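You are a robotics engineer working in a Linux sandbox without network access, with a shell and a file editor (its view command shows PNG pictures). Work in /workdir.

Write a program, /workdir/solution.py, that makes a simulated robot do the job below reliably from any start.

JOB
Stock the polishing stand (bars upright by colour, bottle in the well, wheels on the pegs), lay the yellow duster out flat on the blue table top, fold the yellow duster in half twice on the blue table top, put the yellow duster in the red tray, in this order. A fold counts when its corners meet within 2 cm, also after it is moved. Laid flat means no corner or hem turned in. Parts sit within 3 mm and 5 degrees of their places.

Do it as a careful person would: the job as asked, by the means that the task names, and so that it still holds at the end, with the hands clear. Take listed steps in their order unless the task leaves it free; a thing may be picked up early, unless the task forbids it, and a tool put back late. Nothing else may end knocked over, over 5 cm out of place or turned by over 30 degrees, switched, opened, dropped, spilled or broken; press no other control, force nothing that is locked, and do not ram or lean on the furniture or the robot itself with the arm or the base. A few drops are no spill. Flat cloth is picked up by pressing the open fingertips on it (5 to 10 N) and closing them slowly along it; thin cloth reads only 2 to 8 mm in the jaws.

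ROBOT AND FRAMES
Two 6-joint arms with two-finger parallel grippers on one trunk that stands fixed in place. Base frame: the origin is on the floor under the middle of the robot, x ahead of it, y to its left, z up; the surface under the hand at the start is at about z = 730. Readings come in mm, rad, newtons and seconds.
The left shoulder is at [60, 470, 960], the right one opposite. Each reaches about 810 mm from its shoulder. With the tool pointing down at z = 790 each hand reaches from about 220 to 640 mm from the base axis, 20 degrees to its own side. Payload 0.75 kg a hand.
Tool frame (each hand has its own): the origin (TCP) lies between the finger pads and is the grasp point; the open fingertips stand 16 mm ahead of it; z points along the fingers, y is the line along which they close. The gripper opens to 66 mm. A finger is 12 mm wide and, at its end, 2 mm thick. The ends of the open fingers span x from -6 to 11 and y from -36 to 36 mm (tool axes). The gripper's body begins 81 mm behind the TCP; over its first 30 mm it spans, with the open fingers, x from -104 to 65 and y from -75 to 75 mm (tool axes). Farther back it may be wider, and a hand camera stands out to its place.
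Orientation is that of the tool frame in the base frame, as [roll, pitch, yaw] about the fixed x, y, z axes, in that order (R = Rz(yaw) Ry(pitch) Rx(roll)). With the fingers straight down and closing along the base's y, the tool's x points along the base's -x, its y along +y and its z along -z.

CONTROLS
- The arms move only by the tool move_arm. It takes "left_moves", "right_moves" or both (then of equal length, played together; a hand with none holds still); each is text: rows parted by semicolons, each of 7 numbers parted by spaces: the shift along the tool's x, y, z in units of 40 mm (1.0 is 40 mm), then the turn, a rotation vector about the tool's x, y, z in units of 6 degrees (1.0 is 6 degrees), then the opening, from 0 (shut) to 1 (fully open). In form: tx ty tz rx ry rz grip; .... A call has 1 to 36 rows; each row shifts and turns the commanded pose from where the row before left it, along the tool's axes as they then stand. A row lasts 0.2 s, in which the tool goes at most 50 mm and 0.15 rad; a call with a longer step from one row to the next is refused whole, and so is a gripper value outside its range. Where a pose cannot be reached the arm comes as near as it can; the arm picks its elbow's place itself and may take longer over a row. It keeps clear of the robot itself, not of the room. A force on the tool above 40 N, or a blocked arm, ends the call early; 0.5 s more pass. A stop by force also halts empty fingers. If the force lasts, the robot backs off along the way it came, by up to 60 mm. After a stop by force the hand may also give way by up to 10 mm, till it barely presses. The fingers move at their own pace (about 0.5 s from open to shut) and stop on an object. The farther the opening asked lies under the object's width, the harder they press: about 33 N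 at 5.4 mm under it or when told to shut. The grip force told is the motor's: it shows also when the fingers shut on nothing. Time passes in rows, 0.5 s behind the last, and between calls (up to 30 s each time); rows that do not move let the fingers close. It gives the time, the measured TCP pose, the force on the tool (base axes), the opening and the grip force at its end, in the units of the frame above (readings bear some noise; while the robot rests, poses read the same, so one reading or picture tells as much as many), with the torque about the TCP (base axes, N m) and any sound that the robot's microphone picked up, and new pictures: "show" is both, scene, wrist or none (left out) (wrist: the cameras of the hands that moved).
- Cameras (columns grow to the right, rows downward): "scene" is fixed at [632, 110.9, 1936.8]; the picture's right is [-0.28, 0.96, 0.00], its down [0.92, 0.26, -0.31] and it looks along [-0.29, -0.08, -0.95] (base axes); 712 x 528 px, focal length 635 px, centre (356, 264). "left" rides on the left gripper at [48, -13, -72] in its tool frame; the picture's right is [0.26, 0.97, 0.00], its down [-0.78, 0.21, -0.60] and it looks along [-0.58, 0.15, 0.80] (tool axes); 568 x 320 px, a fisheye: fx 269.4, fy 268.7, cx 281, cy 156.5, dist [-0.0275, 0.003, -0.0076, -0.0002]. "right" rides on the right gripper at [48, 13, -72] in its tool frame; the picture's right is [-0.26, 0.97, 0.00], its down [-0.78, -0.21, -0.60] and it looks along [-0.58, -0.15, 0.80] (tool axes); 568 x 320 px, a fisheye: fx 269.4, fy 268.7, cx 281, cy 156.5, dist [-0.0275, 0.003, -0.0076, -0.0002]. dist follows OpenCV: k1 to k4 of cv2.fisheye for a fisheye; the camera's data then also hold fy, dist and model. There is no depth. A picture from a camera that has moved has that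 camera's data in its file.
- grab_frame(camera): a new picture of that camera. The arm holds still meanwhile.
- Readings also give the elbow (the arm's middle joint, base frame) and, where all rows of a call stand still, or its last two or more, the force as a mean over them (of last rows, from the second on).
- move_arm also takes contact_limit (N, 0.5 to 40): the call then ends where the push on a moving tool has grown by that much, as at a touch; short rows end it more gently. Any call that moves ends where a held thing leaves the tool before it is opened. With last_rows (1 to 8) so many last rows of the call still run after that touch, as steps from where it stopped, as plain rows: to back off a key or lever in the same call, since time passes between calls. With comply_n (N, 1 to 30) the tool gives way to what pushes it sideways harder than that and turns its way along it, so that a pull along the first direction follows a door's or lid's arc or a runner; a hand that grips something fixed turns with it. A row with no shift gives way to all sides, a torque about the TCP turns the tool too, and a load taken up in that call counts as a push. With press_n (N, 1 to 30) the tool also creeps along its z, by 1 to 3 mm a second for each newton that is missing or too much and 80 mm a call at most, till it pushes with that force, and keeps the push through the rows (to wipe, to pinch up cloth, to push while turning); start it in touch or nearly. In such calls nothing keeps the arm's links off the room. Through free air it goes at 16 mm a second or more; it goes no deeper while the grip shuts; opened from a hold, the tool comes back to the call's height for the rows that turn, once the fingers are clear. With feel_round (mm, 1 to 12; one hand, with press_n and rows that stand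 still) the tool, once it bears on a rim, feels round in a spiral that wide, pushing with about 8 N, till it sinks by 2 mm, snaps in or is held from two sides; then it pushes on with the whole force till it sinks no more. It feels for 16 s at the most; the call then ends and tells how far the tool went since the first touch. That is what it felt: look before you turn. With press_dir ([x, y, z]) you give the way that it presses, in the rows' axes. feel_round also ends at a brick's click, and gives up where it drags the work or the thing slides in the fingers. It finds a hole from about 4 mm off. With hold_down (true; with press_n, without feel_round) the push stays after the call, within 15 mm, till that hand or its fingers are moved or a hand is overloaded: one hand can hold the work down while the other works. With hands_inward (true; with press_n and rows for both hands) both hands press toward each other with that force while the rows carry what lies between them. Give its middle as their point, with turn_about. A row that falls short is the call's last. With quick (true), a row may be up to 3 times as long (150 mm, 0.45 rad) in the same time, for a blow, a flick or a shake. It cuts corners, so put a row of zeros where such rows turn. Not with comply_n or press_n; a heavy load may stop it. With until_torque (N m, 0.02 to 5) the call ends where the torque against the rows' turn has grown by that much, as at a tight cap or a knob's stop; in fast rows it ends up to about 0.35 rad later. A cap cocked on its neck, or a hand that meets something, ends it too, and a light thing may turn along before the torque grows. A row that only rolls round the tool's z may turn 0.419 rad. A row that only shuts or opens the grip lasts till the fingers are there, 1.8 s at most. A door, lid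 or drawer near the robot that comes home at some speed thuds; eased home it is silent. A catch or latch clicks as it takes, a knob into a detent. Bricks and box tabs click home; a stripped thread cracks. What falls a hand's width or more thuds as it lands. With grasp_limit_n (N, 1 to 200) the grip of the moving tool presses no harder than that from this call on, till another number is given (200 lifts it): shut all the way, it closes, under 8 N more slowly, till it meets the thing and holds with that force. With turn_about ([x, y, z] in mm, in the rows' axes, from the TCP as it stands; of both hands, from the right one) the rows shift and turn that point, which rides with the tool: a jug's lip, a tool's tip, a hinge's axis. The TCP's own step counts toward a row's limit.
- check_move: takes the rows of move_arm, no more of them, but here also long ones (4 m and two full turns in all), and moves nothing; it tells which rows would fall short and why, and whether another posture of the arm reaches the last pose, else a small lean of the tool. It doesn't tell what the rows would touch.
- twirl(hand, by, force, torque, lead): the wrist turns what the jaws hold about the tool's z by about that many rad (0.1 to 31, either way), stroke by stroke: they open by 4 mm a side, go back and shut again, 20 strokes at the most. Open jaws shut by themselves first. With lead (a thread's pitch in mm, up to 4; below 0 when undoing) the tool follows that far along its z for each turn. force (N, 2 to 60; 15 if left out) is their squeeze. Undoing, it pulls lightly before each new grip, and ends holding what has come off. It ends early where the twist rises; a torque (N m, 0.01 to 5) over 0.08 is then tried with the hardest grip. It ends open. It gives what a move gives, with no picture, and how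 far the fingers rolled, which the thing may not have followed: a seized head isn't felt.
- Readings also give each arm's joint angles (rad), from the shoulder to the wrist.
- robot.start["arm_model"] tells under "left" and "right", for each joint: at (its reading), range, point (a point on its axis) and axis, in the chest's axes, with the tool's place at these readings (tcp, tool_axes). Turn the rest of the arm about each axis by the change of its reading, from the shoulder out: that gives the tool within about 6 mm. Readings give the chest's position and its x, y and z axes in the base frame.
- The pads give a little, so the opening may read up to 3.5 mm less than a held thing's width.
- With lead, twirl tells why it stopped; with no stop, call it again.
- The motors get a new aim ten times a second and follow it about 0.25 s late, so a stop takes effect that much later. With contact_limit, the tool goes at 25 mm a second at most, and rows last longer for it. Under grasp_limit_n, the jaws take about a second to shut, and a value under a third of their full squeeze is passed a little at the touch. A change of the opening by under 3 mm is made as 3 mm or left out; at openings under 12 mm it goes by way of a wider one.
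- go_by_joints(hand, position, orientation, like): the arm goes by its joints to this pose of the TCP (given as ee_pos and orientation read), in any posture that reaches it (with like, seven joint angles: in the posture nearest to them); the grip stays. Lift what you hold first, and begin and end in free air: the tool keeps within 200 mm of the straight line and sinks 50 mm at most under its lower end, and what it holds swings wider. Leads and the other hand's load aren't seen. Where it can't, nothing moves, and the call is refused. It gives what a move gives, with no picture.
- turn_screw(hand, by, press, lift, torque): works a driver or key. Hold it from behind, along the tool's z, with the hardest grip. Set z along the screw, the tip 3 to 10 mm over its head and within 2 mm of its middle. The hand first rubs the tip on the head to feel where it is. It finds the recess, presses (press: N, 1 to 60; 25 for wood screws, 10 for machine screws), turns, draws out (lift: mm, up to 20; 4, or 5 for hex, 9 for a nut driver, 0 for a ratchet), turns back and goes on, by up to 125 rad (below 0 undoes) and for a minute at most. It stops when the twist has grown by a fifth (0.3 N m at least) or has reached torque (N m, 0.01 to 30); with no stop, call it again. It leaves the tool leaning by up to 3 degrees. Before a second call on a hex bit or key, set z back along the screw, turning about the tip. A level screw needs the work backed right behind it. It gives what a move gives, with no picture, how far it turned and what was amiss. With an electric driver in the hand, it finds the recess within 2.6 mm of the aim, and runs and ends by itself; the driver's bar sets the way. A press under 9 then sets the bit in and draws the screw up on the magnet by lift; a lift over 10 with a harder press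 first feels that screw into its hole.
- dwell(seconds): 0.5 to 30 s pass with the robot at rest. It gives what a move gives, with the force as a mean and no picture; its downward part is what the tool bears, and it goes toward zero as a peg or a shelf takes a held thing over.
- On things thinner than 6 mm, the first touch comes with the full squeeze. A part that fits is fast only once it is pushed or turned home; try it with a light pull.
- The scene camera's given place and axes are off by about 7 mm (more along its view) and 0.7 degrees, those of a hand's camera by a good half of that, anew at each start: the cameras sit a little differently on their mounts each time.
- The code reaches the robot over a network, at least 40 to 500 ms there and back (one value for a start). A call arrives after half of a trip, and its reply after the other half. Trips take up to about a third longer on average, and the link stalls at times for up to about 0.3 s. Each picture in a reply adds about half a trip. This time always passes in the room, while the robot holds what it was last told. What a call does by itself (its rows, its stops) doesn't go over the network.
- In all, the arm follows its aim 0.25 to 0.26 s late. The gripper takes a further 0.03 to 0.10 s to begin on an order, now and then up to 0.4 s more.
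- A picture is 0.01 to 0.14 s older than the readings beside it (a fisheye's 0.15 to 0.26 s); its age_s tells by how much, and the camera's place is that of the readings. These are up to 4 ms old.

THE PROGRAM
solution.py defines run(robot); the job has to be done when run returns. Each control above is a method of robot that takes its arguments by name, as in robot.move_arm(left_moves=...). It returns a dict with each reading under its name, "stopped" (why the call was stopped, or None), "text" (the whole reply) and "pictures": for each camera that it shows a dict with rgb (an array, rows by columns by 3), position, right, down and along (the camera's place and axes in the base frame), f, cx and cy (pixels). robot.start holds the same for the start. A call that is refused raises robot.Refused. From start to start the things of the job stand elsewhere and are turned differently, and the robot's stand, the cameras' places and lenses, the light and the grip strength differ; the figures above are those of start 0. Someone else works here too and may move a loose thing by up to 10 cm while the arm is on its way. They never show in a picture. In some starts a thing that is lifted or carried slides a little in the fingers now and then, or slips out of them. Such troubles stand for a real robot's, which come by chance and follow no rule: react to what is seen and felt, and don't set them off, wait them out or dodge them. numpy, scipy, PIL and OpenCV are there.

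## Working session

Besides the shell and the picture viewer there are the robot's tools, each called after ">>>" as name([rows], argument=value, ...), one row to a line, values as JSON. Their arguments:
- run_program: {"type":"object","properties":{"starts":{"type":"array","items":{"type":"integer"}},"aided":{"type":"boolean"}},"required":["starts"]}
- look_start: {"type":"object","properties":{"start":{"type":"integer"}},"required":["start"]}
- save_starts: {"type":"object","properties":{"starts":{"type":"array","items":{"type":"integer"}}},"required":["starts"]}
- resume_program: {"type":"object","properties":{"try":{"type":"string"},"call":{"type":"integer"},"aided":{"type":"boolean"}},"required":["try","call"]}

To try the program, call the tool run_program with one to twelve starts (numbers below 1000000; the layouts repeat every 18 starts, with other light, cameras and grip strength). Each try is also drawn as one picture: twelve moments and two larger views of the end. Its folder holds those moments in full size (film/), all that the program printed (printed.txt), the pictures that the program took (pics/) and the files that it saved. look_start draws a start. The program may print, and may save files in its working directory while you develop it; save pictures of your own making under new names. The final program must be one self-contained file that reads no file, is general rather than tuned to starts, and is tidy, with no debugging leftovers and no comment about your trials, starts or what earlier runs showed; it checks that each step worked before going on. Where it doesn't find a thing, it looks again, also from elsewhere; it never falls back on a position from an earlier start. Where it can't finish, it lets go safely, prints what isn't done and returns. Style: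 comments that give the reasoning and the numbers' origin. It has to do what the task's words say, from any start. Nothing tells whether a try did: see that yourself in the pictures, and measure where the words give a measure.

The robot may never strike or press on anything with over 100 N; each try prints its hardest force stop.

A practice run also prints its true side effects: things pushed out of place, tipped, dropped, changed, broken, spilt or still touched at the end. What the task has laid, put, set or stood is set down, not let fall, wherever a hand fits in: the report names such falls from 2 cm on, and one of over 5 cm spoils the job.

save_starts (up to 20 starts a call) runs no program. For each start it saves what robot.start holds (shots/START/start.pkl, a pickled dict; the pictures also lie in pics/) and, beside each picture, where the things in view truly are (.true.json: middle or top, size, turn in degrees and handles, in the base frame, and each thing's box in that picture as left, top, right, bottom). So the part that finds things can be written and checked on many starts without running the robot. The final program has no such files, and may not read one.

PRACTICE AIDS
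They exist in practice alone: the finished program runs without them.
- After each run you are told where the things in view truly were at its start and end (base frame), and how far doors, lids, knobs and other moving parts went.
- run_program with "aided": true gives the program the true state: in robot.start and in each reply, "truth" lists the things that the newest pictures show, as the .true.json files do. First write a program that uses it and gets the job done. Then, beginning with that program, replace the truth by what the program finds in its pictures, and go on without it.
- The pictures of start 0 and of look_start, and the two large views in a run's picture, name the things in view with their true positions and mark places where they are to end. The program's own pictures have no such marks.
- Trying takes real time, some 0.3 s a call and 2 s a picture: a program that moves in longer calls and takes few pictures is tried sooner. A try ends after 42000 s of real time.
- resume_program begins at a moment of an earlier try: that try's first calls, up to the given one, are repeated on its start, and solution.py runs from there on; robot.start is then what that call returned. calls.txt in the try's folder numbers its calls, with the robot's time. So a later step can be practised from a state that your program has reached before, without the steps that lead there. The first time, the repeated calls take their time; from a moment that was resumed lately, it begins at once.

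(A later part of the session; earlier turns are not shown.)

```bash
cd /workdir/dev && grep -h '= fold_first' ../runs/172_start23[12]/out.txt | cut -c1-250 | head -3; sed -i "s/and l.endswith('True') and f<1/and 'True' in l and f<1/; s/if '\] DOING' in l:/if 0:/" t160.py; cat exp.py folds.py | head -80
```

```text
def queued():
    lines = open('/workdir/dev/queue.txt').read().strip().split('\n')
    open('/workdir/dev/queue.txt', 'w').write('\n'.join(lines[1:]) + '\n'); note('JOB', lines[0]); return lines[0]
def rel(w, tag):
    w.release(); cloth = w.duster(); report(w, tag, cloth); return cloth
def G(**k): globals().update(k)
def peek(w, tag):
    if hasattr(w, 'rig'):
        w.rig.snap(); print('  ', tag, w.rig.s.corners().astype(int).tolist()); return
    if K.get('wrist'): w.look(w.right)
    w.look(); cloth_truth(w, tag); note('jaws', w.left.width, w.right.width)
def survey(w, cloth, tag='', high=110):
    middle, ahead, size = cloth.frame(); a = w.left; ns = []
    for k, (x, y) in enumerate(((45, 15), (45, -20), (45, -55))):
        pose = tips_at(at(middle + x * ahead + y * left_of(ahead), high), angle_of(ahead), -0 * DEG)
        w.fly(a, pose, opening=66) if not k else w.go(a, pose)
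        ns.append(w.look(a).number)
    note('SURVEY', tag, ns)
def tc(w, tag):
    w.look(); t = true(w, 'yellow duster')[0]; c = np.array(t['own_corners']) - (0, 0, 730)
    d = norm(c[:, None] - c); 
    note(tag, 'TC', c.astype(int).tolist(), 'top %d' % (t['top_z'] - 730), 'd', np.round([d[0, 2], d[1, 3]]) if d[d > 0].min() > 120 else np.round(np.unique(d[(d > 0) & (d < 120)])[-2:])); return c
def tug(w, c, k, pull=14, force=3):
    q = c.quad(); arm = w.left
    for end in q[[k, k - 2]]:
        out = unit(end - q.mean(0)); spots = [at(end + (s - 45) * out, 0) for s in np.linspace(0, pull, 5)]
        path = max(([tips_at(spot, bearing(arm, spot), lean * DEG) for spot in spots] for lean in (0, 8, -8, 16, -16, 24, -24, 32, 40)), key=lambda path: min(0.06, *map(arm.room, path)))
        w.touch(arm, path[0], 0, force)
        w.play({arm: [pose.moved(arm.pose.p + arm.slack - path[0].p) for pose in path[1:]]}, pressing=True)
        w.go(arm, arm.pose.raised(30), speed=6); w.let_go(arm); tc(w, 'tugged')
def drag(w, start, vec, force=3, thick=0, span=0):
    arm = w.left; spots = [at(start + s * vec, thick) for s in np.linspace(0, 1, int(norm(vec) / 5) + 1)]
    path = max(([tips_at(spot, bearing(arm, spot), lean * DEG) for spot in spots] for lean in (0, 8, -8, 16, -16, 24, -24, 32, 40)), key=lambda path: min(0.06, *map(arm.room, path)))
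    w.touch(arm, path[0], span, force)
    w.play({arm: [pose.moved(arm.pose.p + arm.slack - path[0].p) for pose in path[1:]]}, pressing=True)
    w.go(arm, arm.pose.raised(30), speed=6); w.let_go(arm)
def f1r(w, cloth, over=34., x=322., run=160., up=25., spy=False, low=20):
    _, ahead, _ = cloth.frame(); corners = cloth.quad()
    right, left = (corners[np.argsort(side * corners @ left_of(ahead))[:2]].mean(0) for side in (1, -1))
    across = unit(left - right); centre, width = cloth.chord((left + right) / 2, across, 24)
    pair = w.best_pair(*[w.pinch_options(arm, centre + (side * (width / 2 - 13) + 2) * across, across, (0,), SPINE_SPAN) for arm, side in zip(w.arms, (1, -1))])
    apart = w.pinch_both(*pair[1:], SPINE_SPAN, together=True) + np.clip(0.7 * (SIDE - width), 0, 6)
    w.raise_ridge(); hang = HALF - 13; end = np.array([x, w.lane[1] + over - HALF]); way = -X; slope = up / apart
    here = (tips(w.left) + tips(w.right)) / 2; start = end - run * way
    w.carry_both([at(here, 70), at(here, hang + 27 + up / 2), at(start, hang + 27 + up / 2), at(start, hang + 6 + up / 2)], apart, 15, slope=slope)
    note('tilts', [np.arccos(-a.pose.R[2, 2]) / DEG for a in w.arms])
    if spy: peek(w, 'hung')
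    w.carry_both([at(end - step * way, max(low, height) + up / 2) for step, height in hang * DOUBLE_LAY], apart, 22, slope=slope)
    note('tilts', [np.arccos(-a.pose.R[2, 2]) / DEG for a in w.arms])
    if spy: peek(w, 'down')
    widths = np.array([13.0, 32.0, 50.0])
    w.play({arm: [arm.pose.moved(np.r_[width / 2 * way, 0]) for width in widths] for arm in w.arms}, dict.fromkeys(w.arms, widths))
    w.play({arm: through([arm.pose, *(levelled(arm.pose, at(tips(arm)[:2] + 28 * way, height + up * (arm is w.left))) for height in (12, 70))], 10) for arm in w.arms})
def rimgrip(w, c, deep=15., pitch=45., gape=40., z=9., zc=27., side=6., spy=False):
    arm = w.left; m, ahead, size = c.frame(); left = left_of(ahead)
    mid, width = c.chord(m, ahead, 40); right = mid + ((c.chord(mid, left, 50)[0] - mid) @ left - c.chord(mid, left, 50)[1] / 2) * left
    hi = cloth_in(c.view, 28.); cm, length = hi.chord(mid + side * ahead, left, 24); end = cm + length / 2 * left
    em, ew = hi.chord(end - 25 * left, ahead, 12); rm, rw = c.chord(right + 30 * left, ahead, 15)
    note('end', end, 'overhang', end[1] - w.lane[1], 'right', right, 'widths', ew, width, rw, 'asides', (em - mid) @ ahead, (rm - mid) @ ahead)
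    end = end + ((em - end) @ ahead + side) * ahead
    def P(d, width, h): q = tips_at(at(end - d * left, h), angle_of(ahead), 0, -pitch * DEG); return q.moved(width / 2 * upper_finger(q))
    note('clear', [round(w.obstacles().clearance(q(hand_points(k)))) for q, k in ((P(-12, gape, z), gape), (P(deep, gape, z), gape), (P(deep, 6, zc), 6))], 'room', arm.room(P(deep, gape, z)))
    w.fly(arm, P(-12, gape, 80), opening=gape); w.go(arm, P(-12, gape, z + 3), P(deep, gape, z), speed=12)
    if spy: w.look(arm)
    widths = closing(gape, 7); w.play({arm: [P(deep, max(k, 6), zc + (z - zc) * max(0, k - 13) / (gape - 13)) for k in widths]}, {arm: widths}); note('flat grip', arm.width, tips(arm) - (0, 0, 730))
    if spy: w.look(arm); peek(w, 'held')
    w.goal = right + ((rm - right) @ ahead + side) * ahead + deep * left; w.left_way = left; w.L = HALF - deep; w.pitch = pitch
def ulay(w, R=128., over=0., low=20., speed=14, spy=False, p1=None, comb=24, cz=15):
    arm = w.left; left = w.left_way; O = w.goal + w.L * left; h = angle_of(left) / DEG - 90; off = tips(arm)[:2] - O; off = off - off @ left * left
    if p1 is None: p1 = max(p for p in range(-20, 46, 3) if arm.room(tips_at(at(w.goal - 25 * left, low), h * DEG, 0, p * DEG)) > 0.02)
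    S = lambda a: (at(O + R * np.cos(a * DEG) * left + off * max(0, 1 - a / 70), R * np.sin(a * DEG) + 2.5 + 5 * a / 180), h, 0, np.interp(a, (0, 40, 90, 130, 180), (w.pitch, w.pitch, 0, -p1, -p1)))
    path = gliding(arm, [S(a) for a in (25, 45, 70, 90)], speed); note('room', min(map(arm.room, path)), 'p1', p1); w.bear({arm: path})
    if spy: peek(w, 'apex')
    path = gliding(arm, [S(115), S(140), S(160), (at(w.goal - over * left, low), h, 0, -p1)], speed); note('room', min(map(arm.room, path)), w.obstacles().clearance(path[-1](hand_points(8))))
    w.bear({arm: path}); note('tips', tips(arm) - at(w.goal, 0))
    if spy: peek(w, 'down')
    upper, widths = upper_finger(arm.pose) if p1 > 3 else np.r_[left, 0], np.array([13.0, 20.0])
    w.play({arm: [arm.pose.moved(upper * width / 2) for width in widths]}, {arm: widths})
    out = np.r_[-left, 0]
    w.go(arm, arm.pose.moved(comb * out - (low - cz) * UP), arm.pose.moved((comb + 4) * out + 50 * UP), speed=10)
```

```bash
cd /workdir/dev && grep -h 'fold_first' ../runs/172_start23[12]/out.txt | cut -c1-250 | head -3; cat main_g.py | head -60
```

```text
_gap = Folder.close_gap
def _gap2(self, cloth, end, height):
    gap = _gap(self, cloth, end, height)
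    ahead = cloth.frame()[1]; out = unit(ahead + end * left_of(ahead))
    corner = max(cloth.rectangle(), key=lambda corner: corner @ out)
    for slant in ([(0.2, 1.6)] if end > 0 else [(0.2, -1.8)] if cloth.folded(SIDE) else [(0.2, -1.0), (0.2, -1.8), (-0.9, 0.01)]):
        with suppress(Failed):
            self.close_look(corner, out, height, slant)
    return gap
Folder.close_gap = _gap2
_meet = Folder.corners_meet
def _meet2(self, cloth, most):
    ok = _meet(self, cloth, most); note('VERDICT', ok)
    if self.is_packet(cloth) and not self.is_stowed(cloth):
        return time.time() - _STATE['w0'] > 42 * 60
    return ok
Folder.corners_meet = _meet2
LIMIT = 55 * 60
_next = Spreader.next_move
class Timeout(Exception): pass
def _limited(self, *a):
    if time.time() - _STATE['w0'] > LIMIT: raise Timeout
    return _next(self, *a)
Spreader.next_move = _limited
_unfold = Folder.unfold
def _unfold2(self):
    if time.time() - _STATE['w0'] > LIMIT: raise Timeout
    return _unfold(self)
Folder.unfold = _unfold2
_run, _attempt = run, Worker.attempt
def _noted(self, work, words):
    ok = _attempt(self, work, words); note('DONE' if ok else 'UNDONE', words); checkpoint(self)
    return ok
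Worker.attempt = _noted
def run(robot):
    try:
        _run(Spy(robot))
    except Exception:
        note(traceback.format_exc())
```

```bash
cd /workdir/dev && grep -h '\] = ' ../runs/172_start23[12]/out.txt | cut -c1-200 | head -4; grep -n "^[A-Za-z_]*\.[a-z_]* *=\|^_[a-z_]* *=" exp.py folds.py; tail -22 folds.py | cut -c1-220
```

```text
[265 569s 875w] = _ordered [[69, 138, 42], [68, -145, 18], [64, -145, 5], [60, 133, 37]] top 42 GAP [(14, 4), (11, 10)] [147. 297.] short 5 fill 0.996 2 True
[286 627s 948w] = fold_second [[63, -81, 1], [73, -56, 3], [66, -54, 1], [56, -65, 4]] top 24 GAP [27 27] [149. 156.] short 13 fill 0.964 2 True
[503 1250s 2122w] = _ordered [[64, 135, 25], [57, 119, 48], [71, -145, 3], [63, -146, 1]] top 54 GAP [(29, 17), (8, 8)] [147. 295.] short 6 fill 0.991 1 True
[611 1541s 2500w] = _ordered [[72, -145, 13], [62, -143, 9], [66, 139, 33], [68, 137, 33]] top 40 GAP [(11, 10), (3, 3)] [148. 295.] short 4 fill 0.999 1 True
folds.py:127:Folder.fold_first = _ordered
    t = true(w, 'yellow duster')
    if not t or not hasattr(w, 'order'): return ''
    c = np.array(t[0]['own_corners'])[w.order]
    return ' '.join(','.join('%d' % round(x) for x in d) for d in c[1:] - c[0]) + ' top %d' % (t[0]['top_z'] - 730)
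def wpeek(w, tag):
    n = w.look(w.left).number; a = w.left
    note('W', tag, n, 'jaws %.1f' % a.width, 'low %.1f' % (a.pose(PINCH + [(0, a.width / 2, 0), (0, -a.width / 2, 0)])[:, 2].min() - 730), layers(w))
_f1 = Folder.fold_first
def _ordered(w, cloth):
    t = true(w, 'yellow duster')
    if t:
        m, a, _ = cloth.frame(); loc = (np.array(t[0]['own_corners'])[:, :2] - m) @ np.array([a, left_of(a)]).T
        w.order = [np.argmax(loc @ s) for s in ((-1, -1), (1, -1), (1, 1), (-1, 1))]
    _f1(w, cloth)
Folder.fold_first = _ordered
def finish(w):
    for k in range(4):
        c = w.duster(14); m, ahead, size = c.frame(); left = left_of(ahead)
        if size.max() > 180: return
        spot, way, lead = [(m + (size[1] / 2 - 16) * left, -left, 20), (m + (size[1] / 2 - 14) * left + 48 * ahead, -left, 18),
                           (m + 40 * ahead, unit(0.35 * ahead - left), 0), (m, unit(-ahead - left), 0)][k]
        w.unroll(spot, way, lead, TRAY_FLOOR + 4 * LAYER); w.release(); report(w, 'finish%d' % k, w.duster(14))
```

```bash
cd /workdir/dev && sed -i "s/'= fold_first'/'= _ordered'/" t160.py && timeout 300 python3 t160.py 2>&1 | tail -20; cat > undefined.py <<'E'
"""poor man's pyflakes: undefined and unused names in the clean build"""
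import ast,sys,builtins,collections
src=open(sys.argv[1]).read(); t=ast.parse(src)
top=set()
for n in t.body:
    if isinstance(n,(ast.FunctionDef,ast.ClassDef)): top.add(n.name)
    elif isinstance(n,(ast.Import,ast.ImportFrom)): top|={(a.asname or a.name).split('.')[0] for a in n.names}
    else: top|={x.id for x in ast.walk(n) if isinstance(x,ast.Name) and isinstance(x.ctx,ast.Store)}
loads=collections.Counter(x.id for x in ast.walk(t) if isinstance(x,ast.Name) and isinstance(x.ctx,ast.Load))
attrs=collections.Counter(x.attr for x in ast.walk(t) if isinstance(x,ast.Attribute) and isinstance(x.ctx,ast.Load))
print('unused top',[n for n in top if not loads[n]])
funcs=[n for n in t.body if isinstance(n,ast.FunctionDef)]
for c in t.body:
    if isinstance(c,ast.ClassDef):
        for f in c.body:
            if isinstance(f,ast.FunctionDef):
                funcs.append(f)
                if not attrs[f.name] and not f.name.startswith('__'): print('unused method',c.name,f.name)
for f in funcs:
    st={x.id for x in ast.walk(f) if isinstance(x,ast.Name) and isinstance(x.ctx,ast.Store)}|{x.arg for x in ast.walk(f) if isinstance(x,ast.arg)}|{x.name for x in ast.walk(f) if isinstance(x,(ast.FunctionDef,ast.ExceptHandler)) and x is not f and x.name}
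    ld={x.id for x in ast.walk(f) if isinstance(x,ast.Name) and isinstance(x.ctx,ast.Load)}
    und=ld-st-top-set(dir(builtins))
    if und: print('UNDEFINED',f.name,und)
    un=st-ld-{'_','self'}
    if un: print('unused local',f.name,un)
sa={x.attr for x in ast.walk(t) if isinstance(x,ast.Attribute) and isinstance(x.ctx,ast.Store)}
print('unused attrs',[a for a in sa if not attrs[a]]); print('longest',max(map(len,src.split('\n'))),'over130',sum(len(l)>130 for l in src.split('\n')))
E
cd .. && python3 build.py && python3 dev/undefined.py solution.py
```

```text
Counter({'f2': 12}) 5.869063854217529
unused top []
unused method Corner clean
unused method Pincher pinch_pose
unused attrs []
longest 151 over130 24
```

```bash
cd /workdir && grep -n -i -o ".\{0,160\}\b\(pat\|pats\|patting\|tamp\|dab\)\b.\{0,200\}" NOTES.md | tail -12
```

```text
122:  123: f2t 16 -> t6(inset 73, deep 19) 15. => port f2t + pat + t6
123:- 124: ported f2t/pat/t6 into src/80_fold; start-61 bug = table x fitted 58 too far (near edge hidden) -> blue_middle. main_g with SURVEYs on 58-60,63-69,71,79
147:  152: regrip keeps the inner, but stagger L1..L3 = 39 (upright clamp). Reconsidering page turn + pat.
art89@359)
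```

```bash
cd /workdir && grep -h "LAYERS \(fold_second\|into_tray\)\|GAP SEEN" runs/172_*/out.txt | cut -d']' -f2 | tr '\n' '|' | cut -c1-4000; echo; cat dev/t154.py
```

```text
 GAP SEEN 10.56| GAP SEEN 2.78| LAYERS fold_second 4,-1,1 -13,228,28 -10,252,43 top 45| GAP SEEN 8.55| GAP SEEN 2.71| LAYERS fold_second 2,-4,1 -14,-6,3 -3,-3,14 top 26| GAP SEEN 7.89| GAP SEEN 5.90| GAP SEEN 11.60| LAYERS fold_second 8,-2,2 -2,-27,0 -9,-11,3 top 24| GAP SEEN 26.26| GAP SEEN 35.23| GAP SEEN 12.29| GAP SEEN 2.90| LAYERS fold_second 6,-1,4 0,-7,9 1,-2,10 top 19| GAP SEEN 12.53| LAYERS into_tray 4,-2,4 1,-6,5 2,-1,7 top 20| GAP SEEN 7.22| GAP SEEN 14.52| GAP SEEN 1.10| LAYERS fold_second 1,-5,5 -53,10,1 -5,-1,4 top 21| GAP SEEN 8.57| GAP SEEN 6.73| GAP SEEN 11.34| LAYERS fold_second 14,-3,2 -7,207,-10 5,232,13 top 30| GAP SEEN 10.33| GAP SEEN 1.51| LAYERS fold_second 22,-16,0 16,-23,4 13,-22,8 top 19| GAP SEEN 9.80| LAYERS into_tray 2,-6,0 -1,-9,6 1,0,7 top 20| GAP SEEN 10.23| GAP SEEN 15.06| GAP SEEN 9.66| LAYERS fold_second -4,-4,0 -6,-2,10 -10,-2,11 top 26| GAP SEEN 9.78| GAP SEEN 4.36| GAP SEEN 2.86| LAYERS fold_second 5,1,1 -2,-4,3 -2,0,6 top 16| GAP SEEN 8.94| GAP SEEN 8.48| GAP SEEN 1.53| LAYERS fold_second 4,0,1 -8,-8,-1 -10,-5,14 top 20| GAP SEEN 58.45| GAP SEEN 12.03| GAP SEEN 1.26| LAYERS fold_second 9,-4,2 -1,-29,19 -14,-21,22 top 36| GAP SEEN 9.38| GAP SEEN 4.34| LAYERS fold_second 22,-16,0 9,237,32 7,238,38 top 39| LAYERS fold_second 22,-16,0 9,237,32 7,238,38 top 39| LAYERS fold_second 22,-16,0 9,237,32 7,238,38 top 39| LAYERS fold_second 22,-16,0 9,237,32 7,238,38 top 39| GAP SEEN 11.24| GAP SEEN 0.75| LAYERS fold_second 5,-4,0 -23,-5,3 -10,1,14 top 32| GAP SEEN 23.04| GAP SEEN 1.37| GAP SEEN 1.57| LAYERS fold_second -2,2,2 -13,-7,11 -18,1,12 top 24| GAP SEEN 21.40|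 GAP SEEN 35.34| GAP SEEN 3.77| GAP SEEN 1.51| LAYERS fold_second -2,-1,1 -9,-9,12 -8,2,13 top 22| GAP SEEN 14.95| GAP SEEN 15.51| LAYERS fold_second 4,-3,3 -1,-4,5 -6,0,6 top 14| GAP SEEN 13.37| GAP SEEN 7.91| LAYERS fold_second -4,-2,3 4,262,35 2,267,39 top 40| GAP SEEN 8.02| GAP SEEN 4.11| LAYERS fold_second 0,-5,1 2,-7,11 7,0,13 top 20| GAP SEEN 9.79| GAP SEEN 18.04| GAP SEEN 7.94| LAYERS fold_second 2,-7,8 -10,-4,3 -3,-1,21 top 22| GAP SEEN 14.10| GAP SEEN 16.11| GAP SEEN 1.60| LAYERS fold_second 2,-8,1 -26,9,-1 -3,7,3 top 30| GAP SEEN 18.67| LAYERS into_tray 1,-6,4 -19,22,-2 -8,28,-1 top 34| GAP SEEN 21.41|

from t143 import *
R={}
for name,v,c,out,h,a in cases('169,170,172'):
    g=norm(a[:,None]-a).max(); g2=norm((a[:,None]-a)[...,:2]).max(); m=cloth_in(v,h).corner_gap(c,out)
    R.setdefault('packet' if len(a)==4 else 'left' if h>20 else 'right',[]).append((m,'%s:m%.0f g%.0f/%.0f'%(name.replace(' ','.'),m,g,g2)))
for k,r in R.items(): print(k,'  '.join(x[1] for x in sorted(r)))
```

```bash
cd /workdir && python3 - <<'E'
p='src/55_cloth.py'; s=open(p).read()
s=s.replace('''    @property
    def clean(self):
        return self.doubt < 3.3

''','');open(p,'w').write(s)
p='src/60_hands.py'; s=open(p).read()
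a=s.index('    def pinch_pose'); b=s.index('    def best_pair')
s=s[:a]+s[b:];open(p,'w').write(s)
E
sed -i 's/^LIMIT = .*/LIMIT = 72 * 60/' dev/main_f.py; python3 build.py; python3 dev/undefined.py solution.py; ./b.sh main_f; python3 -c "import solution"; cp -r src /tmp/src_173; df -h /workdir | tail -1
```

```text
unused top []
unused attrs []
longest 151 over130 24
/dev/vda        252G   25G   58G  30% /
```

>>> run_program(starts=[242,243,244,245,246,247,248,249,250,251,252,253], aided=true)

```text
start 242: the program ran to its end; ended at 2714 s after 992 calls; force stops 6, the hardest at 52 N; side effects: none; picture: runs/173_start242/film.png
truly, at the start (base frame, mm): compound bar middle [299.0, -40.0, 766.0], turned -81.0 degrees; compound bar middle [442.0, -165.0, 766.0], turned 36.0 degrees; compound bar middle [427.0, -28.0, 766.0], turned -56.0 degrees; felt wheel middle [317.0, 35.0, 739.0], turned 20.0 degrees; felt wheel middle [316.0, -105.0, 739.0], turned 102.0 degrees; felt wheel middle [308.0, -230.0, 739.0], turned 75.0 degrees; polish bottle middle [445.0, -232.0, 770.0], turned 38.0 degrees; yellow duster middle [460.0, 188.0, 746.0], its own corners [[466.0, 164.0, 731.0], [401.0, 97.0, 770.0], [427.0, 218.0, 760.0], [536.0, 281.0, 731.0]], 31% lying open; blue table top top [493.0, 180.0, 730.0], turned 90.0 degrees; red tray top [450.0, 475.0, 734.0], turned 90.0 degrees; red tray middle [450.0, 475.0, 742.0], turned -90.0 degrees
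truly, at the end (base frame, mm): compound bar middle [562.0, -42.0, 774.0], turned 89.0 degrees; compound bar middle [563.0, -102.0, 774.0], turned 90.0 degrees; compound bar middle [562.0, -162.0, 774.0], turned -89.0 degrees; felt wheel middle [501.0, -214.0, 747.0], turned -14.0 degrees; felt wheel middle [500.0, -130.0, 747.0], turned 60.0 degrees; felt wheel middle [500.0, -46.0, 747.0], turned 48.0 degrees; polish bottle middle [561.0, -230.0, 778.0], turned 56.0 degrees; yellow duster middle [373.0, 182.0, 734.0], its own corners [[360.0, 32.0, 734.0], [279.0, 61.0, 749.0], [326.0, 325.0, 733.0], [357.0, 297.0, 758.0]], 58% lying open; blue table top top [493.0, 180.0, 730.0], turned 90.0 degrees; red tray top [450.0, 475.0, 734.0], turned 90.0 degrees; brown spares box left lid wing middle [332.0, -585.0, 731.0], turned to 0.0 degrees (shut 90.0, open 0.0); brown spares box left back ear middle [322.0, -695.0, 731.0], turned to 0.0 degrees (shut 90.0, open 0.0); white tray middle [192.0, 782.0, 740.0], turned 0.0 degrees; brown spares box lid middle [428.0, -588.0, 731.0], turned to 0.0 degrees (shut 90.0, open 0.0); brown spares box back wall middle [428.0, -695.0, 731.0], turned to -0.0 degrees (shut 90.0, open 0.0); brown spares box left side middle [321.0, -807.0, 731.0], turned to 0.0 degrees (shut 90.0, open 0.0)
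truly, parts that move: brown spares box left back ear turns from 90 (shut) to 0 (open) degrees: 0 at the start, 0 to 0 on the way, 0 at the end; brown spares box left lid wing turns from 90 (shut) to 0 (open) degrees: 0 at the start, 0 to 0 on the way, 0 at the end; brown spares box lid turns from 90 (shut) to 0 (open) degrees: 0 at the start, 0 to 0 on the way, 0 at the end; brown spares box back wall turns from 90 (shut) to 0 (open) degrees: -0 at the start, -0 to -0 on the way, -0 at the end; brown spares box left side turns from 90 (shut) to 0 (open) degrees: 0 at the start, 0 to 0 on the way, 0 at the end; brown spares box lid flap turns from 90 (shut) to 0 (open) degrees: 0 at the start, 0 to 0 on the way, 0 at the end; brown spares box right lid wing turns from 90 (shut) to 0 (open) degrees: 0 at the start, 0 to 0 on the way, 0 at the end
The duster came out untidy, and is spread anew.

start 243: the program ran to its end; ended at 1550 s after 546 calls; force stops 0; side effects: none; picture: runs/173_start243/film.png
truly, at the start (base frame, mm): compound bar middle [372.0, -271.0, 766.0], turned 15.0 degrees; compound bar middle [363.0, -360.0, 766.0], turned -35.0 degrees; compound bar middle [322.0, -59.0, 766.0], turned -48.0 degrees; felt wheel middle [277.0, -144.0, 739.0], turned 109.0 degrees; felt wheel middle [260.0, -286.0, 739.0], turned 177.0 degrees; felt wheel middle [280.0, -378.0, 739.0], turned -36.0 degrees; polish bottle middle [404.0, -430.0, 770.0], turned -168.0 degrees; yellow duster middle [470.0, 35.0, 748.0], its own corners [[487.0, 1.0, 731.0], [444.0, -106.0, 731.0], [395.0, 50.0, 757.0], [547.0, 127.0, 731.0]], 32% lying open; blue table top top [442.0, 30.0, 730.0], turned 90.0 degrees; red tray top [400.0, 325.0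, 734.0], turned 90.0 degrees; red tray middle [400.0, 325.0, 742.0], turned -90.0 degrees
truly, at the end (base frame, mm): compound bar middle [512.0, -192.0, 774.0], turned 90.0 degrees; compound bar middle [513.0, -252.0, 774.0], turned 89.0 degrees; compound bar middle [512.0, -312.0, 774.0], turned -91.0 degrees; felt wheel middle [450.0, -364.0, 747.0], turned 31.0 degrees; felt wheel middle [450.0, -280.0, 747.0], turned 162.0 degrees; felt wheel middle [451.0, -196.0, 747.0], turned -28.0 degrees; polish bottle middle [511.0, -380.0, 778.0], turned -111.0 degrees; yellow duster middle [404.0, 333.0, 738.0], its own corners [[478.0, 268.0, 744.0], [470.0, 265.0, 736.0], [473.0, 265.0, 738.0], [476.0, 263.0, 743.0]], 27% lying open; blue table top top [442.0, 30.0, 730.0], turned 90.0 degrees; red tray top [400.0, 325.0, 734.0], turned 90.0 degrees; brown spares box left lid wing middle [282.0, -735.0, 731.0], turned to 0.0 degrees (shut 90.0, open 0.0); brown spares box lid flap middle [378.0, -636.0, 731.0], turned to 0.0 degrees (shut 90.0, open 0.0); brown spares box lid middle [378.0, -738.0, 731.0], turned to 0.0 degrees (shut 90.0, open 0.0); white tray middle [142.0, 632.0, 740.0], turned 0.0 degrees; clothes brush middle [152.0, 820.0, 778.0], turned 14.0 degrees; brown spares box left back ear middle [272.0, -845.0, 731.0], turned to 0.0 degrees (shut 90.0, open 0.0)
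truly, parts that move: brown spares box left lid wing turns from 90 (shut) to 0 (open) degrees: 0 at the start, 0 to 0 on the way, 0 at the end; brown spares box lid flap turns from 90 (shut) to 0 (open) degrees: 0 at the start, 0 to 0 on the way, 0 at the end; brown spares box lid turns from 90 (shut) to 0 (open) degrees: 0 at the start, 0 to 0 on the way, 0 at the end; brown spares box left back ear turns from 90 (shut) to 0 (open) degrees: 0 at the start, 0 to 0 on the way, 0 at the end; brown spares box right lid wing turns from 90 (shut) to 0 (open) degrees: 0 at the start, 0 to 0 on the way, 0 at the end; brown spares box back wall turns from 90 (shut) to 0 (open) degrees: -0 at the start, -0 to -0 on the way, -0 at the end; brown spares box right back ear turns from 90 (shut) to 0 (open) degrees: 0 at the start, 0 to 0 on the way, 0 at the end
The duster came out untidy, and is spread anew.

start 244: the program ran to its end; ended at 897 s after 389 calls; force stops 0; side effects: none; picture: runs/173_start244/film.png
truly, at the start (base frame, mm): compound bar middle [349.0, -170.0, 766.0], turned 67.0 degrees; compound bar middle [390.0, -274.0, 766.0], turned -53.0 degrees; compound bar middle [391.0, -39.0, 766.0], turned -106.0 degrees; felt wheel middle [259.0, -108.0, 739.0], turned 2.0 degrees; felt wheel middle [256.0, -188.0, 739.0], turned 94.0 degrees; felt wheel middle [317.0, -275.0, 739.0], turned 72.0 degrees; polish bottle middle [299.0, -360.0, 770.0], turned -42.0 degrees; yellow duster middle [465.0, 96.0, 748.0], its own corners [[476.0, 79.0, 731.0], [472.0, -24.0, 731.0], [410.0, 76.0, 790.0], [486.0, 240.0, 731.0]], 27% lying open; blue table top top [442.0, 80.0, 730.0], turned 90.0 degrees; red tray top [400.0, 375.0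, 734.0], turned 90.0 degrees; red tray middle [400.0, 375.0, 742.0], turned -90.0 degrees
truly, at the end (base frame, mm): compound bar middle [512.0, -142.0, 774.0], turned 91.0 degrees; compound bar middle [512.0, -202.0, 774.0], turned 92.0 degrees; compound bar middle [512.0, -262.0, 774.0], turned -89.0 degrees; felt wheel middle [450.0, -314.0, 747.0], turned 156.0 degrees; felt wheel middle [450.0, -230.0, 747.0], turned 101.0 degrees; felt wheel middle [451.0, -146.0, 747.0], turned 59.0 degrees; polish bottle middle [511.0, -330.0, 778.0], turned -18.0 degrees; yellow duster middle [397.0, 377.0, 738.0], its own corners [[466.0, 310.0, 735.0], [460.0, 312.0, 752.0], [468.0, 303.0, 747.0], [466.0, 309.0, 737.0]], 27% lying open; blue table top top [442.0, 80.0, 730.0], turned 90.0 degrees; red tray top [400.0, 375.0, 734.0], turned 90.0 degrees; brown spares box left lid wing middle [282.0, -685.0, 731.0], turned to 0.0 degrees (shut 90.0, open 0.0); brown spares box lid flap middle [378.0, -587.0, 731.0], turned to 0.0 degrees (shut 90.0, open 0.0); brown spares box lid middle [378.0, -688.0, 731.0], turned to 0.0 degrees (shut 90.0, open 0.0); white tray middle [142.0, 682.0, 740.0], turned 0.0 degrees; brown spares box left back ear middle [272.0, -795.0, 731.0], turned to 0.0 degrees (shut 90.0, open 0.0); brown spares box back wall middle [378.0, -795.0, 731.0], turned to -0.0 degrees (shut 90.0, open 0.0)
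truly, parts that move: brown spares box left lid wing turns from 90 (shut) to 0 (open) degrees: 0 at the start, 0 to 0 on the way, 0 at the end; brown spares box lid flap turns from 90 (shut) to 0 (open) degrees: 0 at the start, 0 to 0 on the way, 0 at the end; brown spares box lid turns from 90 (shut) to 0 (open) degrees: 0 at the start, 0 to 0 on the way, 0 at the end; brown spares box left back ear turns from 90 (shut) to 0 (open) degrees: 0 at the start, 0 to 0 on the way, 0 at the end; brown spares box back wall turns from 90 (shut) to 0 (open) degrees: -0 at the start, -0 to -0 on the way, -0 at the end; brown spares box right lid wing turns from 90 (shut) to 0 (open) degrees: 0 at the start, 0 to 0 on the way, 0 at the end

start 245: the program ran to its end; ended at 1159 s after 441 calls; force stops 0; side effects: none; picture: runs/173_start245/film.png
truly, at the start (base frame, mm): compound bar middle [374.0, -143.0, 766.0], turned 156.0 degrees; compound bar middle [361.0, -228.0, 766.0], turned 18.0 degrees; compound bar middle [430.0, 13.0, 766.0], turned -6.0 degrees; felt wheel middle [282.0, 23.0, 739.0], turned -19.0 degrees; felt wheel middle [260.0, -155.0, 739.0], turned -120.0 degrees; felt wheel middle [264.0, -259.0, 739.0], turned 150.0 degrees; polish bottle middle [434.0, -336.0, 770.0], turned -125.0 degrees; yellow duster middle [459.0, 154.0, 748.0], its own corners [[475.0, 131.0, 731.0], [453.0, 34.0, 754.0], [429.0, 177.0, 804.0], [534.0, 258.0, 731.0]], 31% lying open; blue table top top [442.0, 130.0, 730.0], turned 90.0 degrees; red tray top [400.0, 425.0, 734.0], turned 90.0 degrees; red tray middle [400.0, 425.0, 742.0], turned -90.0 degrees
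truly, at the end (base frame, mm): compound bar middle [512.0, -92.0, 774.0], turned 90.0 degrees; compound bar middle [512.0, -153.0, 774.0], turned 90.0 degrees; compound bar middle [512.0, -212.0, 774.0], turned 89.0 degrees; felt wheel middle [450.0, -264.0, 747.0], turned -87.0 degrees; felt wheel middle [450.0, -96.0, 747.0], turned -108.0 degrees; felt wheel middle [450.0, -180.0, 747.0], turned 163.0 degrees; polish bottle middle [510.0, -280.0, 778.0], turned -81.0 degrees; yellow duster middle [402.0, 426.0, 738.0], its own corners [[470.0, 356.0, 737.0], [470.0, 356.0, 753.0], [475.0, 365.0, 754.0], [470.0, 358.0, 735.0]], 27% lying open; blue table top top [442.0, 130.0, 730.0], turned 90.0 degrees; red tray top [400.0, 426.0, 734.0], turned 90.0 degrees; brown spares box left lid wing middle [282.0, -635.0, 731.0], turned to 0.0 degrees (shut 90.0, open 0.0); brown spares box lid middle [378.0, -638.0, 731.0], turned to 0.0 degrees (shut 90.0, open 0.0); brown spares box left back ear middle [272.0, -745.0, 731.0], turned to 0.0 degrees (shut 90.0, open 0.0); brown spares box lid flap middle [378.0, -537.0, 731.0], turned to 0.0 degrees (shut 90.0, open 0.0); brown spares box back wall middle [378.0, -745.0, 731.0], turned to -0.0 degrees (shut 90.0, open 0.0); white tray middle [142.0, 732.0, 740.0], turned 0.0 degrees
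truly, parts that move: brown spares box left lid wing turns from 90 (shut) to 0 (open) degrees: 0 at the start, 0 to 0 on the way, 0 at the end; brown spares box lid turns from 90 (shut) to 0 (open) degrees: 0 at the start, 0 to 0 on the way, 0 at the end; brown spares box left back ear turns from 90 (shut) to 0 (open) degrees: 0 at the start, 0 to 0 on the way, 0 at the end; brown spares box lid flap turns from 90 (shut) to 0 (open) degrees: 0 at the start, 0 to 0 on the way, 0 at the end; brown spares box back wall turns from 90 (shut) to 0 (open) degrees: -0 at the start, -0 to -0 on the way, -0 at the end; brown spares box right lid wing turns from 90 (shut) to 0 (open) degrees: 0 at the start, 0 to 0 on the way, 0 at the end; brown spares box front wall turns from 90 (shut) to 0 (open) degrees: -0 at the start, -0 to -0 on the way, -0 at the end; brown spares box right back ear turns from 90 (shut) to 0 (open) degrees: 0 at the start, 0 to 0 on the way, 0 at the end

start 246: the program ran to its end; ended at 2973 s after 1059 calls; force stops 0; side effects: none; picture: runs/173_start246/film.png
truly, at the start (base frame, mm): compound bar middle [317.0, -146.0, 766.0], turned -97.0 degrees; compound bar middle [318.0, -277.0, 766.0], turned -119.0 degrees; compound bar middle [337.0, -82.0, 766.0], turned 106.0 degrees; felt wheel middle [254.0, -140.0, 739.0], turned -4.0 degrees; felt wheel middle [236.0, -265.0, 739.0], turned 100.0 degrees; felt wheel middle [296.0, -342.0, 739.0], turned 86.0 degrees; polish bottle middle [274.0, -411.0, 770.0], turned 124.0 degrees; yellow duster middle [437.0, 41.0, 744.0], its own corners [[463.0, 10.0, 731.0], [443.0, -96.0, 733.0], [366.0, 31.0, 746.0], [494.0, 161.0, 731.0]], 28% lying open; blue table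 top top [393.0, 30.0, 730.0], turned 90.0 degrees; red tray top [350.0, 325.0, 734.0], turned 90.0 degrees; red tray middle [350.0, 325.0, 742.0], turned -90.0 degrees; brown spares box lid flap middle [328.0, -637.0, 731.0], turned to 0.0 degrees (shut 90.0, open 0.0)
truly, at the end (base frame, mm): compound bar middle [463.0, -192.0, 774.0], turned -90.0 degrees; compound bar middle [463.0, -251.0, 774.0], turned -90.0 degrees; compound bar middle [463.0, -313.0, 774.0], turned 90.0 degrees; felt wheel middle [400.0, -196.0, 747.0], turned 112.0 degrees; felt wheel middle [400.0, -364.0, 747.0], turned -108.0 degrees; felt wheel middle [400.0, -280.0, 747.0], turned 79.0 degrees; polish bottle middle [460.0, -379.0, 778.0], turned 162.0 degrees; yellow duster middle [407.0, 21.0, 735.0], its own corners [[557.0, -123.0, 731.0], [278.0, -91.0, 744.0], [291.0, 123.0, 731.0], [508.0, 142.0, 743.0]], 89% lying open; blue table top top [393.0, 30.0, 730.0], turned 90.0 degrees; red tray top [350.0, 325.0, 734.0], turned 90.0 degrees; brown spares box lid flap middle [328.0, -637.0, 731.0], turned to 0.0 degrees (shut 90.0, open 0.0); brown spares box left lid wing middle [232.0, -735.0, 731.0], turned to 0.0 degrees (shut 90.0, open 0.0); brown spares box lid middle [328.0, -738.0, 731.0], turned to 0.0 degrees (shut 90.0, open 0.0); brown spares box right lid wing middle [424.0, -735.0, 731.0], turned to 0.0 degrees (shut 90.0, open 0.0); white tray middle [92.0, 632.0, 740.0], turned 0.0 degrees; brown spares box back wall middle [328.0, -845.0, 731.0], turned to -0.0 degrees (shut 90.0, open 0.0)
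truly, parts that move: brown spares box lid flap turns from 90 (shut) to 0 (open) degrees: 0 at the start, 0 to 0 on the way, 0 at the end; brown spares box left lid wing turns from 90 (shut) to 0 (open) degrees: 0 at the start, 0 to 0 on the way, 0 at the end; brown spares box lid turns from 90 (shut) to 0 (open) degrees: 0 at the start, 0 to 0 on the way, 0 at the end; brown spares box right lid wing turns from 90 (shut) to 0 (open) degrees: 0 at the start, 0 to 0 on the way, 0 at the end; brown spares box left back ear turns from 90 (shut) to 0 (open) degrees: 0 at the start, 0 to 0 on the way, 0 at the end; brown spares box right back ear turns from 90 (shut) to 0 (open) degrees: 0 at the start, 0 to 0 on the way, 0 at the end; brown spares box back wall turns from 90 (shut) to 0 (open) degrees: -0 at the start, -0 to -0 on the way, -0 at the end; brown spares box left side turns from 90 (shut) to 0 (open) degrees: 0 at the start, 0 to 0 on the way, 0 at the end
The duster came out untidy, and is spread anew.
The duster came out untidy, and is spread anew.

start 247: the program ran to its end; ended at 2658 s after 956 calls; force stops 0; side effects: none; picture: runs/173_start247/film.png
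truly, at the start (base frame, mm): compound bar middle [331.0, -151.0, 766.0], turned -89.0 degrees; compound bar middle [346.0, -207.0, 766.0], turned 66.0 degrees; compound bar middle [370.0, -64.0, 766.0], turned -139.0 degrees; felt wheel middle [334.0, 11.0, 739.0], turned -6.0 degrees; felt wheel middle [254.0, -54.0, 739.0], turned 64.0 degrees; felt wheel middle [299.0, -312.0, 739.0], turned -128.0 degrees; polish bottle middle [408.0, -325.0, 770.0], turned 42.0 degrees; yellow duster middle [419.0, 159.0, 748.0], its own corners [[432.0, 134.0, 731.0], [394.0, 35.0, 732.0], [372.0, 189.0, 760.0], [495.0, 254.0, 731.0]], 32% lying open; blue table top top [442.0, 130.0, 730.0], turned 90.0 degrees; red tray top [400.0, 425.0, 734.0], turned 90.0 degrees; red tray middle [400.0, 425.0, 742.0], turned -90.0 degrees
truly, at the end (base frame, mm): compound bar middle [512.0, -91.0, 774.0], turned -90.0 degrees; compound bar middle [513.0, -152.0, 774.0], turned 90.0 degrees; compound bar middle [511.0, -211.0, 774.0], turned -90.0 degrees; felt wheel middle [450.0, -180.0, 747.0], turned -52.0 degrees; felt wheel middle [450.0, -96.0, 747.0], turned -138.0 degrees; felt wheel middle [450.0, -264.0, 747.0], turned -147.0 degrees; polish bottle middle [511.0, -279.0, 778.0], turned 59.0 degrees; yellow duster middle [413.0, 106.0, 734.0], its own corners [[268.0, 238.0, 731.0], [546.0, 252.0, 738.0], [560.0, -34.0, 731.0], [298.0, -35.0, 746.0]], 90% lying open; blue table top top [442.0, 130.0, 730.0], turned 90.0 degrees; red tray top [400.0, 425.0, 734.0], turned 90.0 degrees; brown spares box left lid wing middle [282.0, -635.0, 731.0], turned to 0.0 degrees (shut 90.0, open 0.0); brown spares box lid middle [378.0, -638.0, 731.0], turned to 0.0 degrees (shut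 90.0, open 0.0); brown spares box left back ear middle [272.0, -745.0, 731.0], turned to 0.0 degrees (shut 90.0, open 0.0); brown spares box lid flap middle [378.0, -536.0, 731.0], turned to 0.0 degrees (shut 90.0, open 0.0); brown spares box back wall middle [378.0, -745.0, 731.0], turned to -0.0 degrees (shut 90.0, open 0.0); white tray middle [142.0, 732.0, 740.0], turned 0.0 degrees
truly, parts that move: brown spares box left lid wing turns from 90 (shut) to 0 (open) degrees: 0 at the start, 0 to 0 on the way, 0 at the end; brown spares box lid turns from 90 (shut) to 0 (open) degrees: 0 at the start, 0 to 0 on the way, 0 at the end; brown spares box left back ear turns from 90 (shut) to 0 (open) degrees: 0 at the start, 0 to 0 on the way, 0 at the end; brown spares box lid flap turns from 90 (shut) to 0 (open) degrees: 0 at the start, 0 to 0 on the way, 0 at the end; brown spares box back wall turns from 90 (shut) to 0 (open) degrees: -0 at the start, -0 to -0 on the way, -0 at the end; brown spares box right lid wing turns from 90 (shut) to 0 (open) degrees: 0 at the start, 0 to 0 on the way, 0 at the end
The duster came out untidy, and is spread anew.
The duster came out untidy, and is spread anew.

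start 248: the program ran to its end; ended at 2946 s after 1042 calls; force stops 0; side effects: none; picture: runs/173_start248/film.png
truly, at the start (base frame, mm): compound bar middle [445.0, 32.0, 766.0], turned 137.0 degrees; compound bar middle [444.0, -128.0, 766.0], turned -6.0 degrees; compound bar middle [417.0, -54.0, 766.0], turned -107.0 degrees; felt wheel middle [330.0, 157.0, 739.0], turned -156.0 degrees; felt wheel middle [351.0, -107.0, 739.0], turned -137.0 degrees; felt wheel middle [327.0, -242.0, 739.0], turned 165.0 degrees; polish bottle middle [398.0, -195.0, 770.0], turned 3.0 degrees; yellow duster middle [512.0, 187.0, 750.0], its own corners [[528.0, 154.0, 734.0], [502.0, 55.0, 733.0], [471.0, 214.0, 771.0], [568.0, 287.0, 731.0]], 30% lying open; blue table top top [493.0, 180.0, 730.0], turned 90.0 degrees; red tray top [450.0, 475.0, 734.0], turned 90.0 degrees; red tray middle [450.0, 475.0, 742.0], turned -90.0 degrees
truly, at the end (base frame, mm): compound bar middle [562.0, -41.0, 774.0], turned 91.0 degrees; compound bar middle [562.0, -101.0, 774.0], turned -90.0 degrees; compound bar middle [562.0, -162.0, 774.0], turned -89.0 degrees; felt wheel middle [500.0, -130.0, 747.0], turned 147.0 degrees; felt wheel middle [500.0, -46.0, 747.0], turned -161.0 degrees; felt wheel middle [500.0, -215.0, 747.0], turned 134.0 degrees; polish bottle middle [560.0, -229.0, 778.0], turned 23.0 degrees; yellow duster middle [410.0, 185.0, 736.0], its own corners [[481.0, 110.0, 731.0], [476.0, 119.0, 731.0], [467.0, 120.0, 740.0], [473.0, 114.0, 747.0]], 27% lying open; blue table top top [493.0, 180.0, 730.0], turned 90.0 degrees; red tray top [450.0, 475.0, 734.0], turned 90.0 degrees; brown spares box left back ear middle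 [322.0, -695.0, 731.0], turned to 0.0 degrees (shut 90.0, open 0.0); brown spares box left lid wing middle [332.0, -585.0, 731.0], turned to 0.0 degrees (shut 90.0, open 0.0); white tray middle [192.0, 782.0, 740.0], turned 0.0 degrees; brown spares box lid middle [428.0, -588.0, 731.0], turned to 0.0 degrees (shut 90.0, open 0.0); brown spares box back wall middle [428.0, -695.0, 731.0], turned to -0.0 degrees (shut 90.0, open 0.0); brown spares box left side middle [321.0, -807.0, 731.0], turned to 0.0 degrees (shut 90.0, open 0.0)
truly, parts that move: brown spares box left back ear turns from 90 (shut) to 0 (open) degrees: 0 at the start, 0 to 0 on the way, 0 at the end; brown spares box left lid wing turns from 90 (shut) to 0 (open) degrees: 0 at the start, 0 to 0 on the way, 0 at the end; brown spares box lid turns from 90 (shut) to 0 (open) degrees: 0 at the start, 0 to 0 on the way, 0 at the end; brown spares box back wall turns from 90 (shut) to 0 (open) degrees: -0 at the start, -0 to -0 on the way, -0 at the end; brown spares box left side turns from 90 (shut) to 0 (open) degrees: 0 at the start, 0 to 0 on the way, 0 at the end; brown spares box lid flap turns from 90 (shut) to 0 (open) degrees: 0 at the start, 0 to 0 on the way, 0 at the end; brown spares box right lid wing turns from 90 (shut) to 0 (open) degrees: 0 at the start, 0 to 0 on the way, 0 at the end
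The duster came out untidy, and is spread anew.
The duster came out untidy, and is spread anew.
The duster came out untidy, and is spread anew.

start 249: the program ran to its end; ended at 2873 s after 1045 calls; force stops 0; side effects: none; picture: runs/173_start249/film.png
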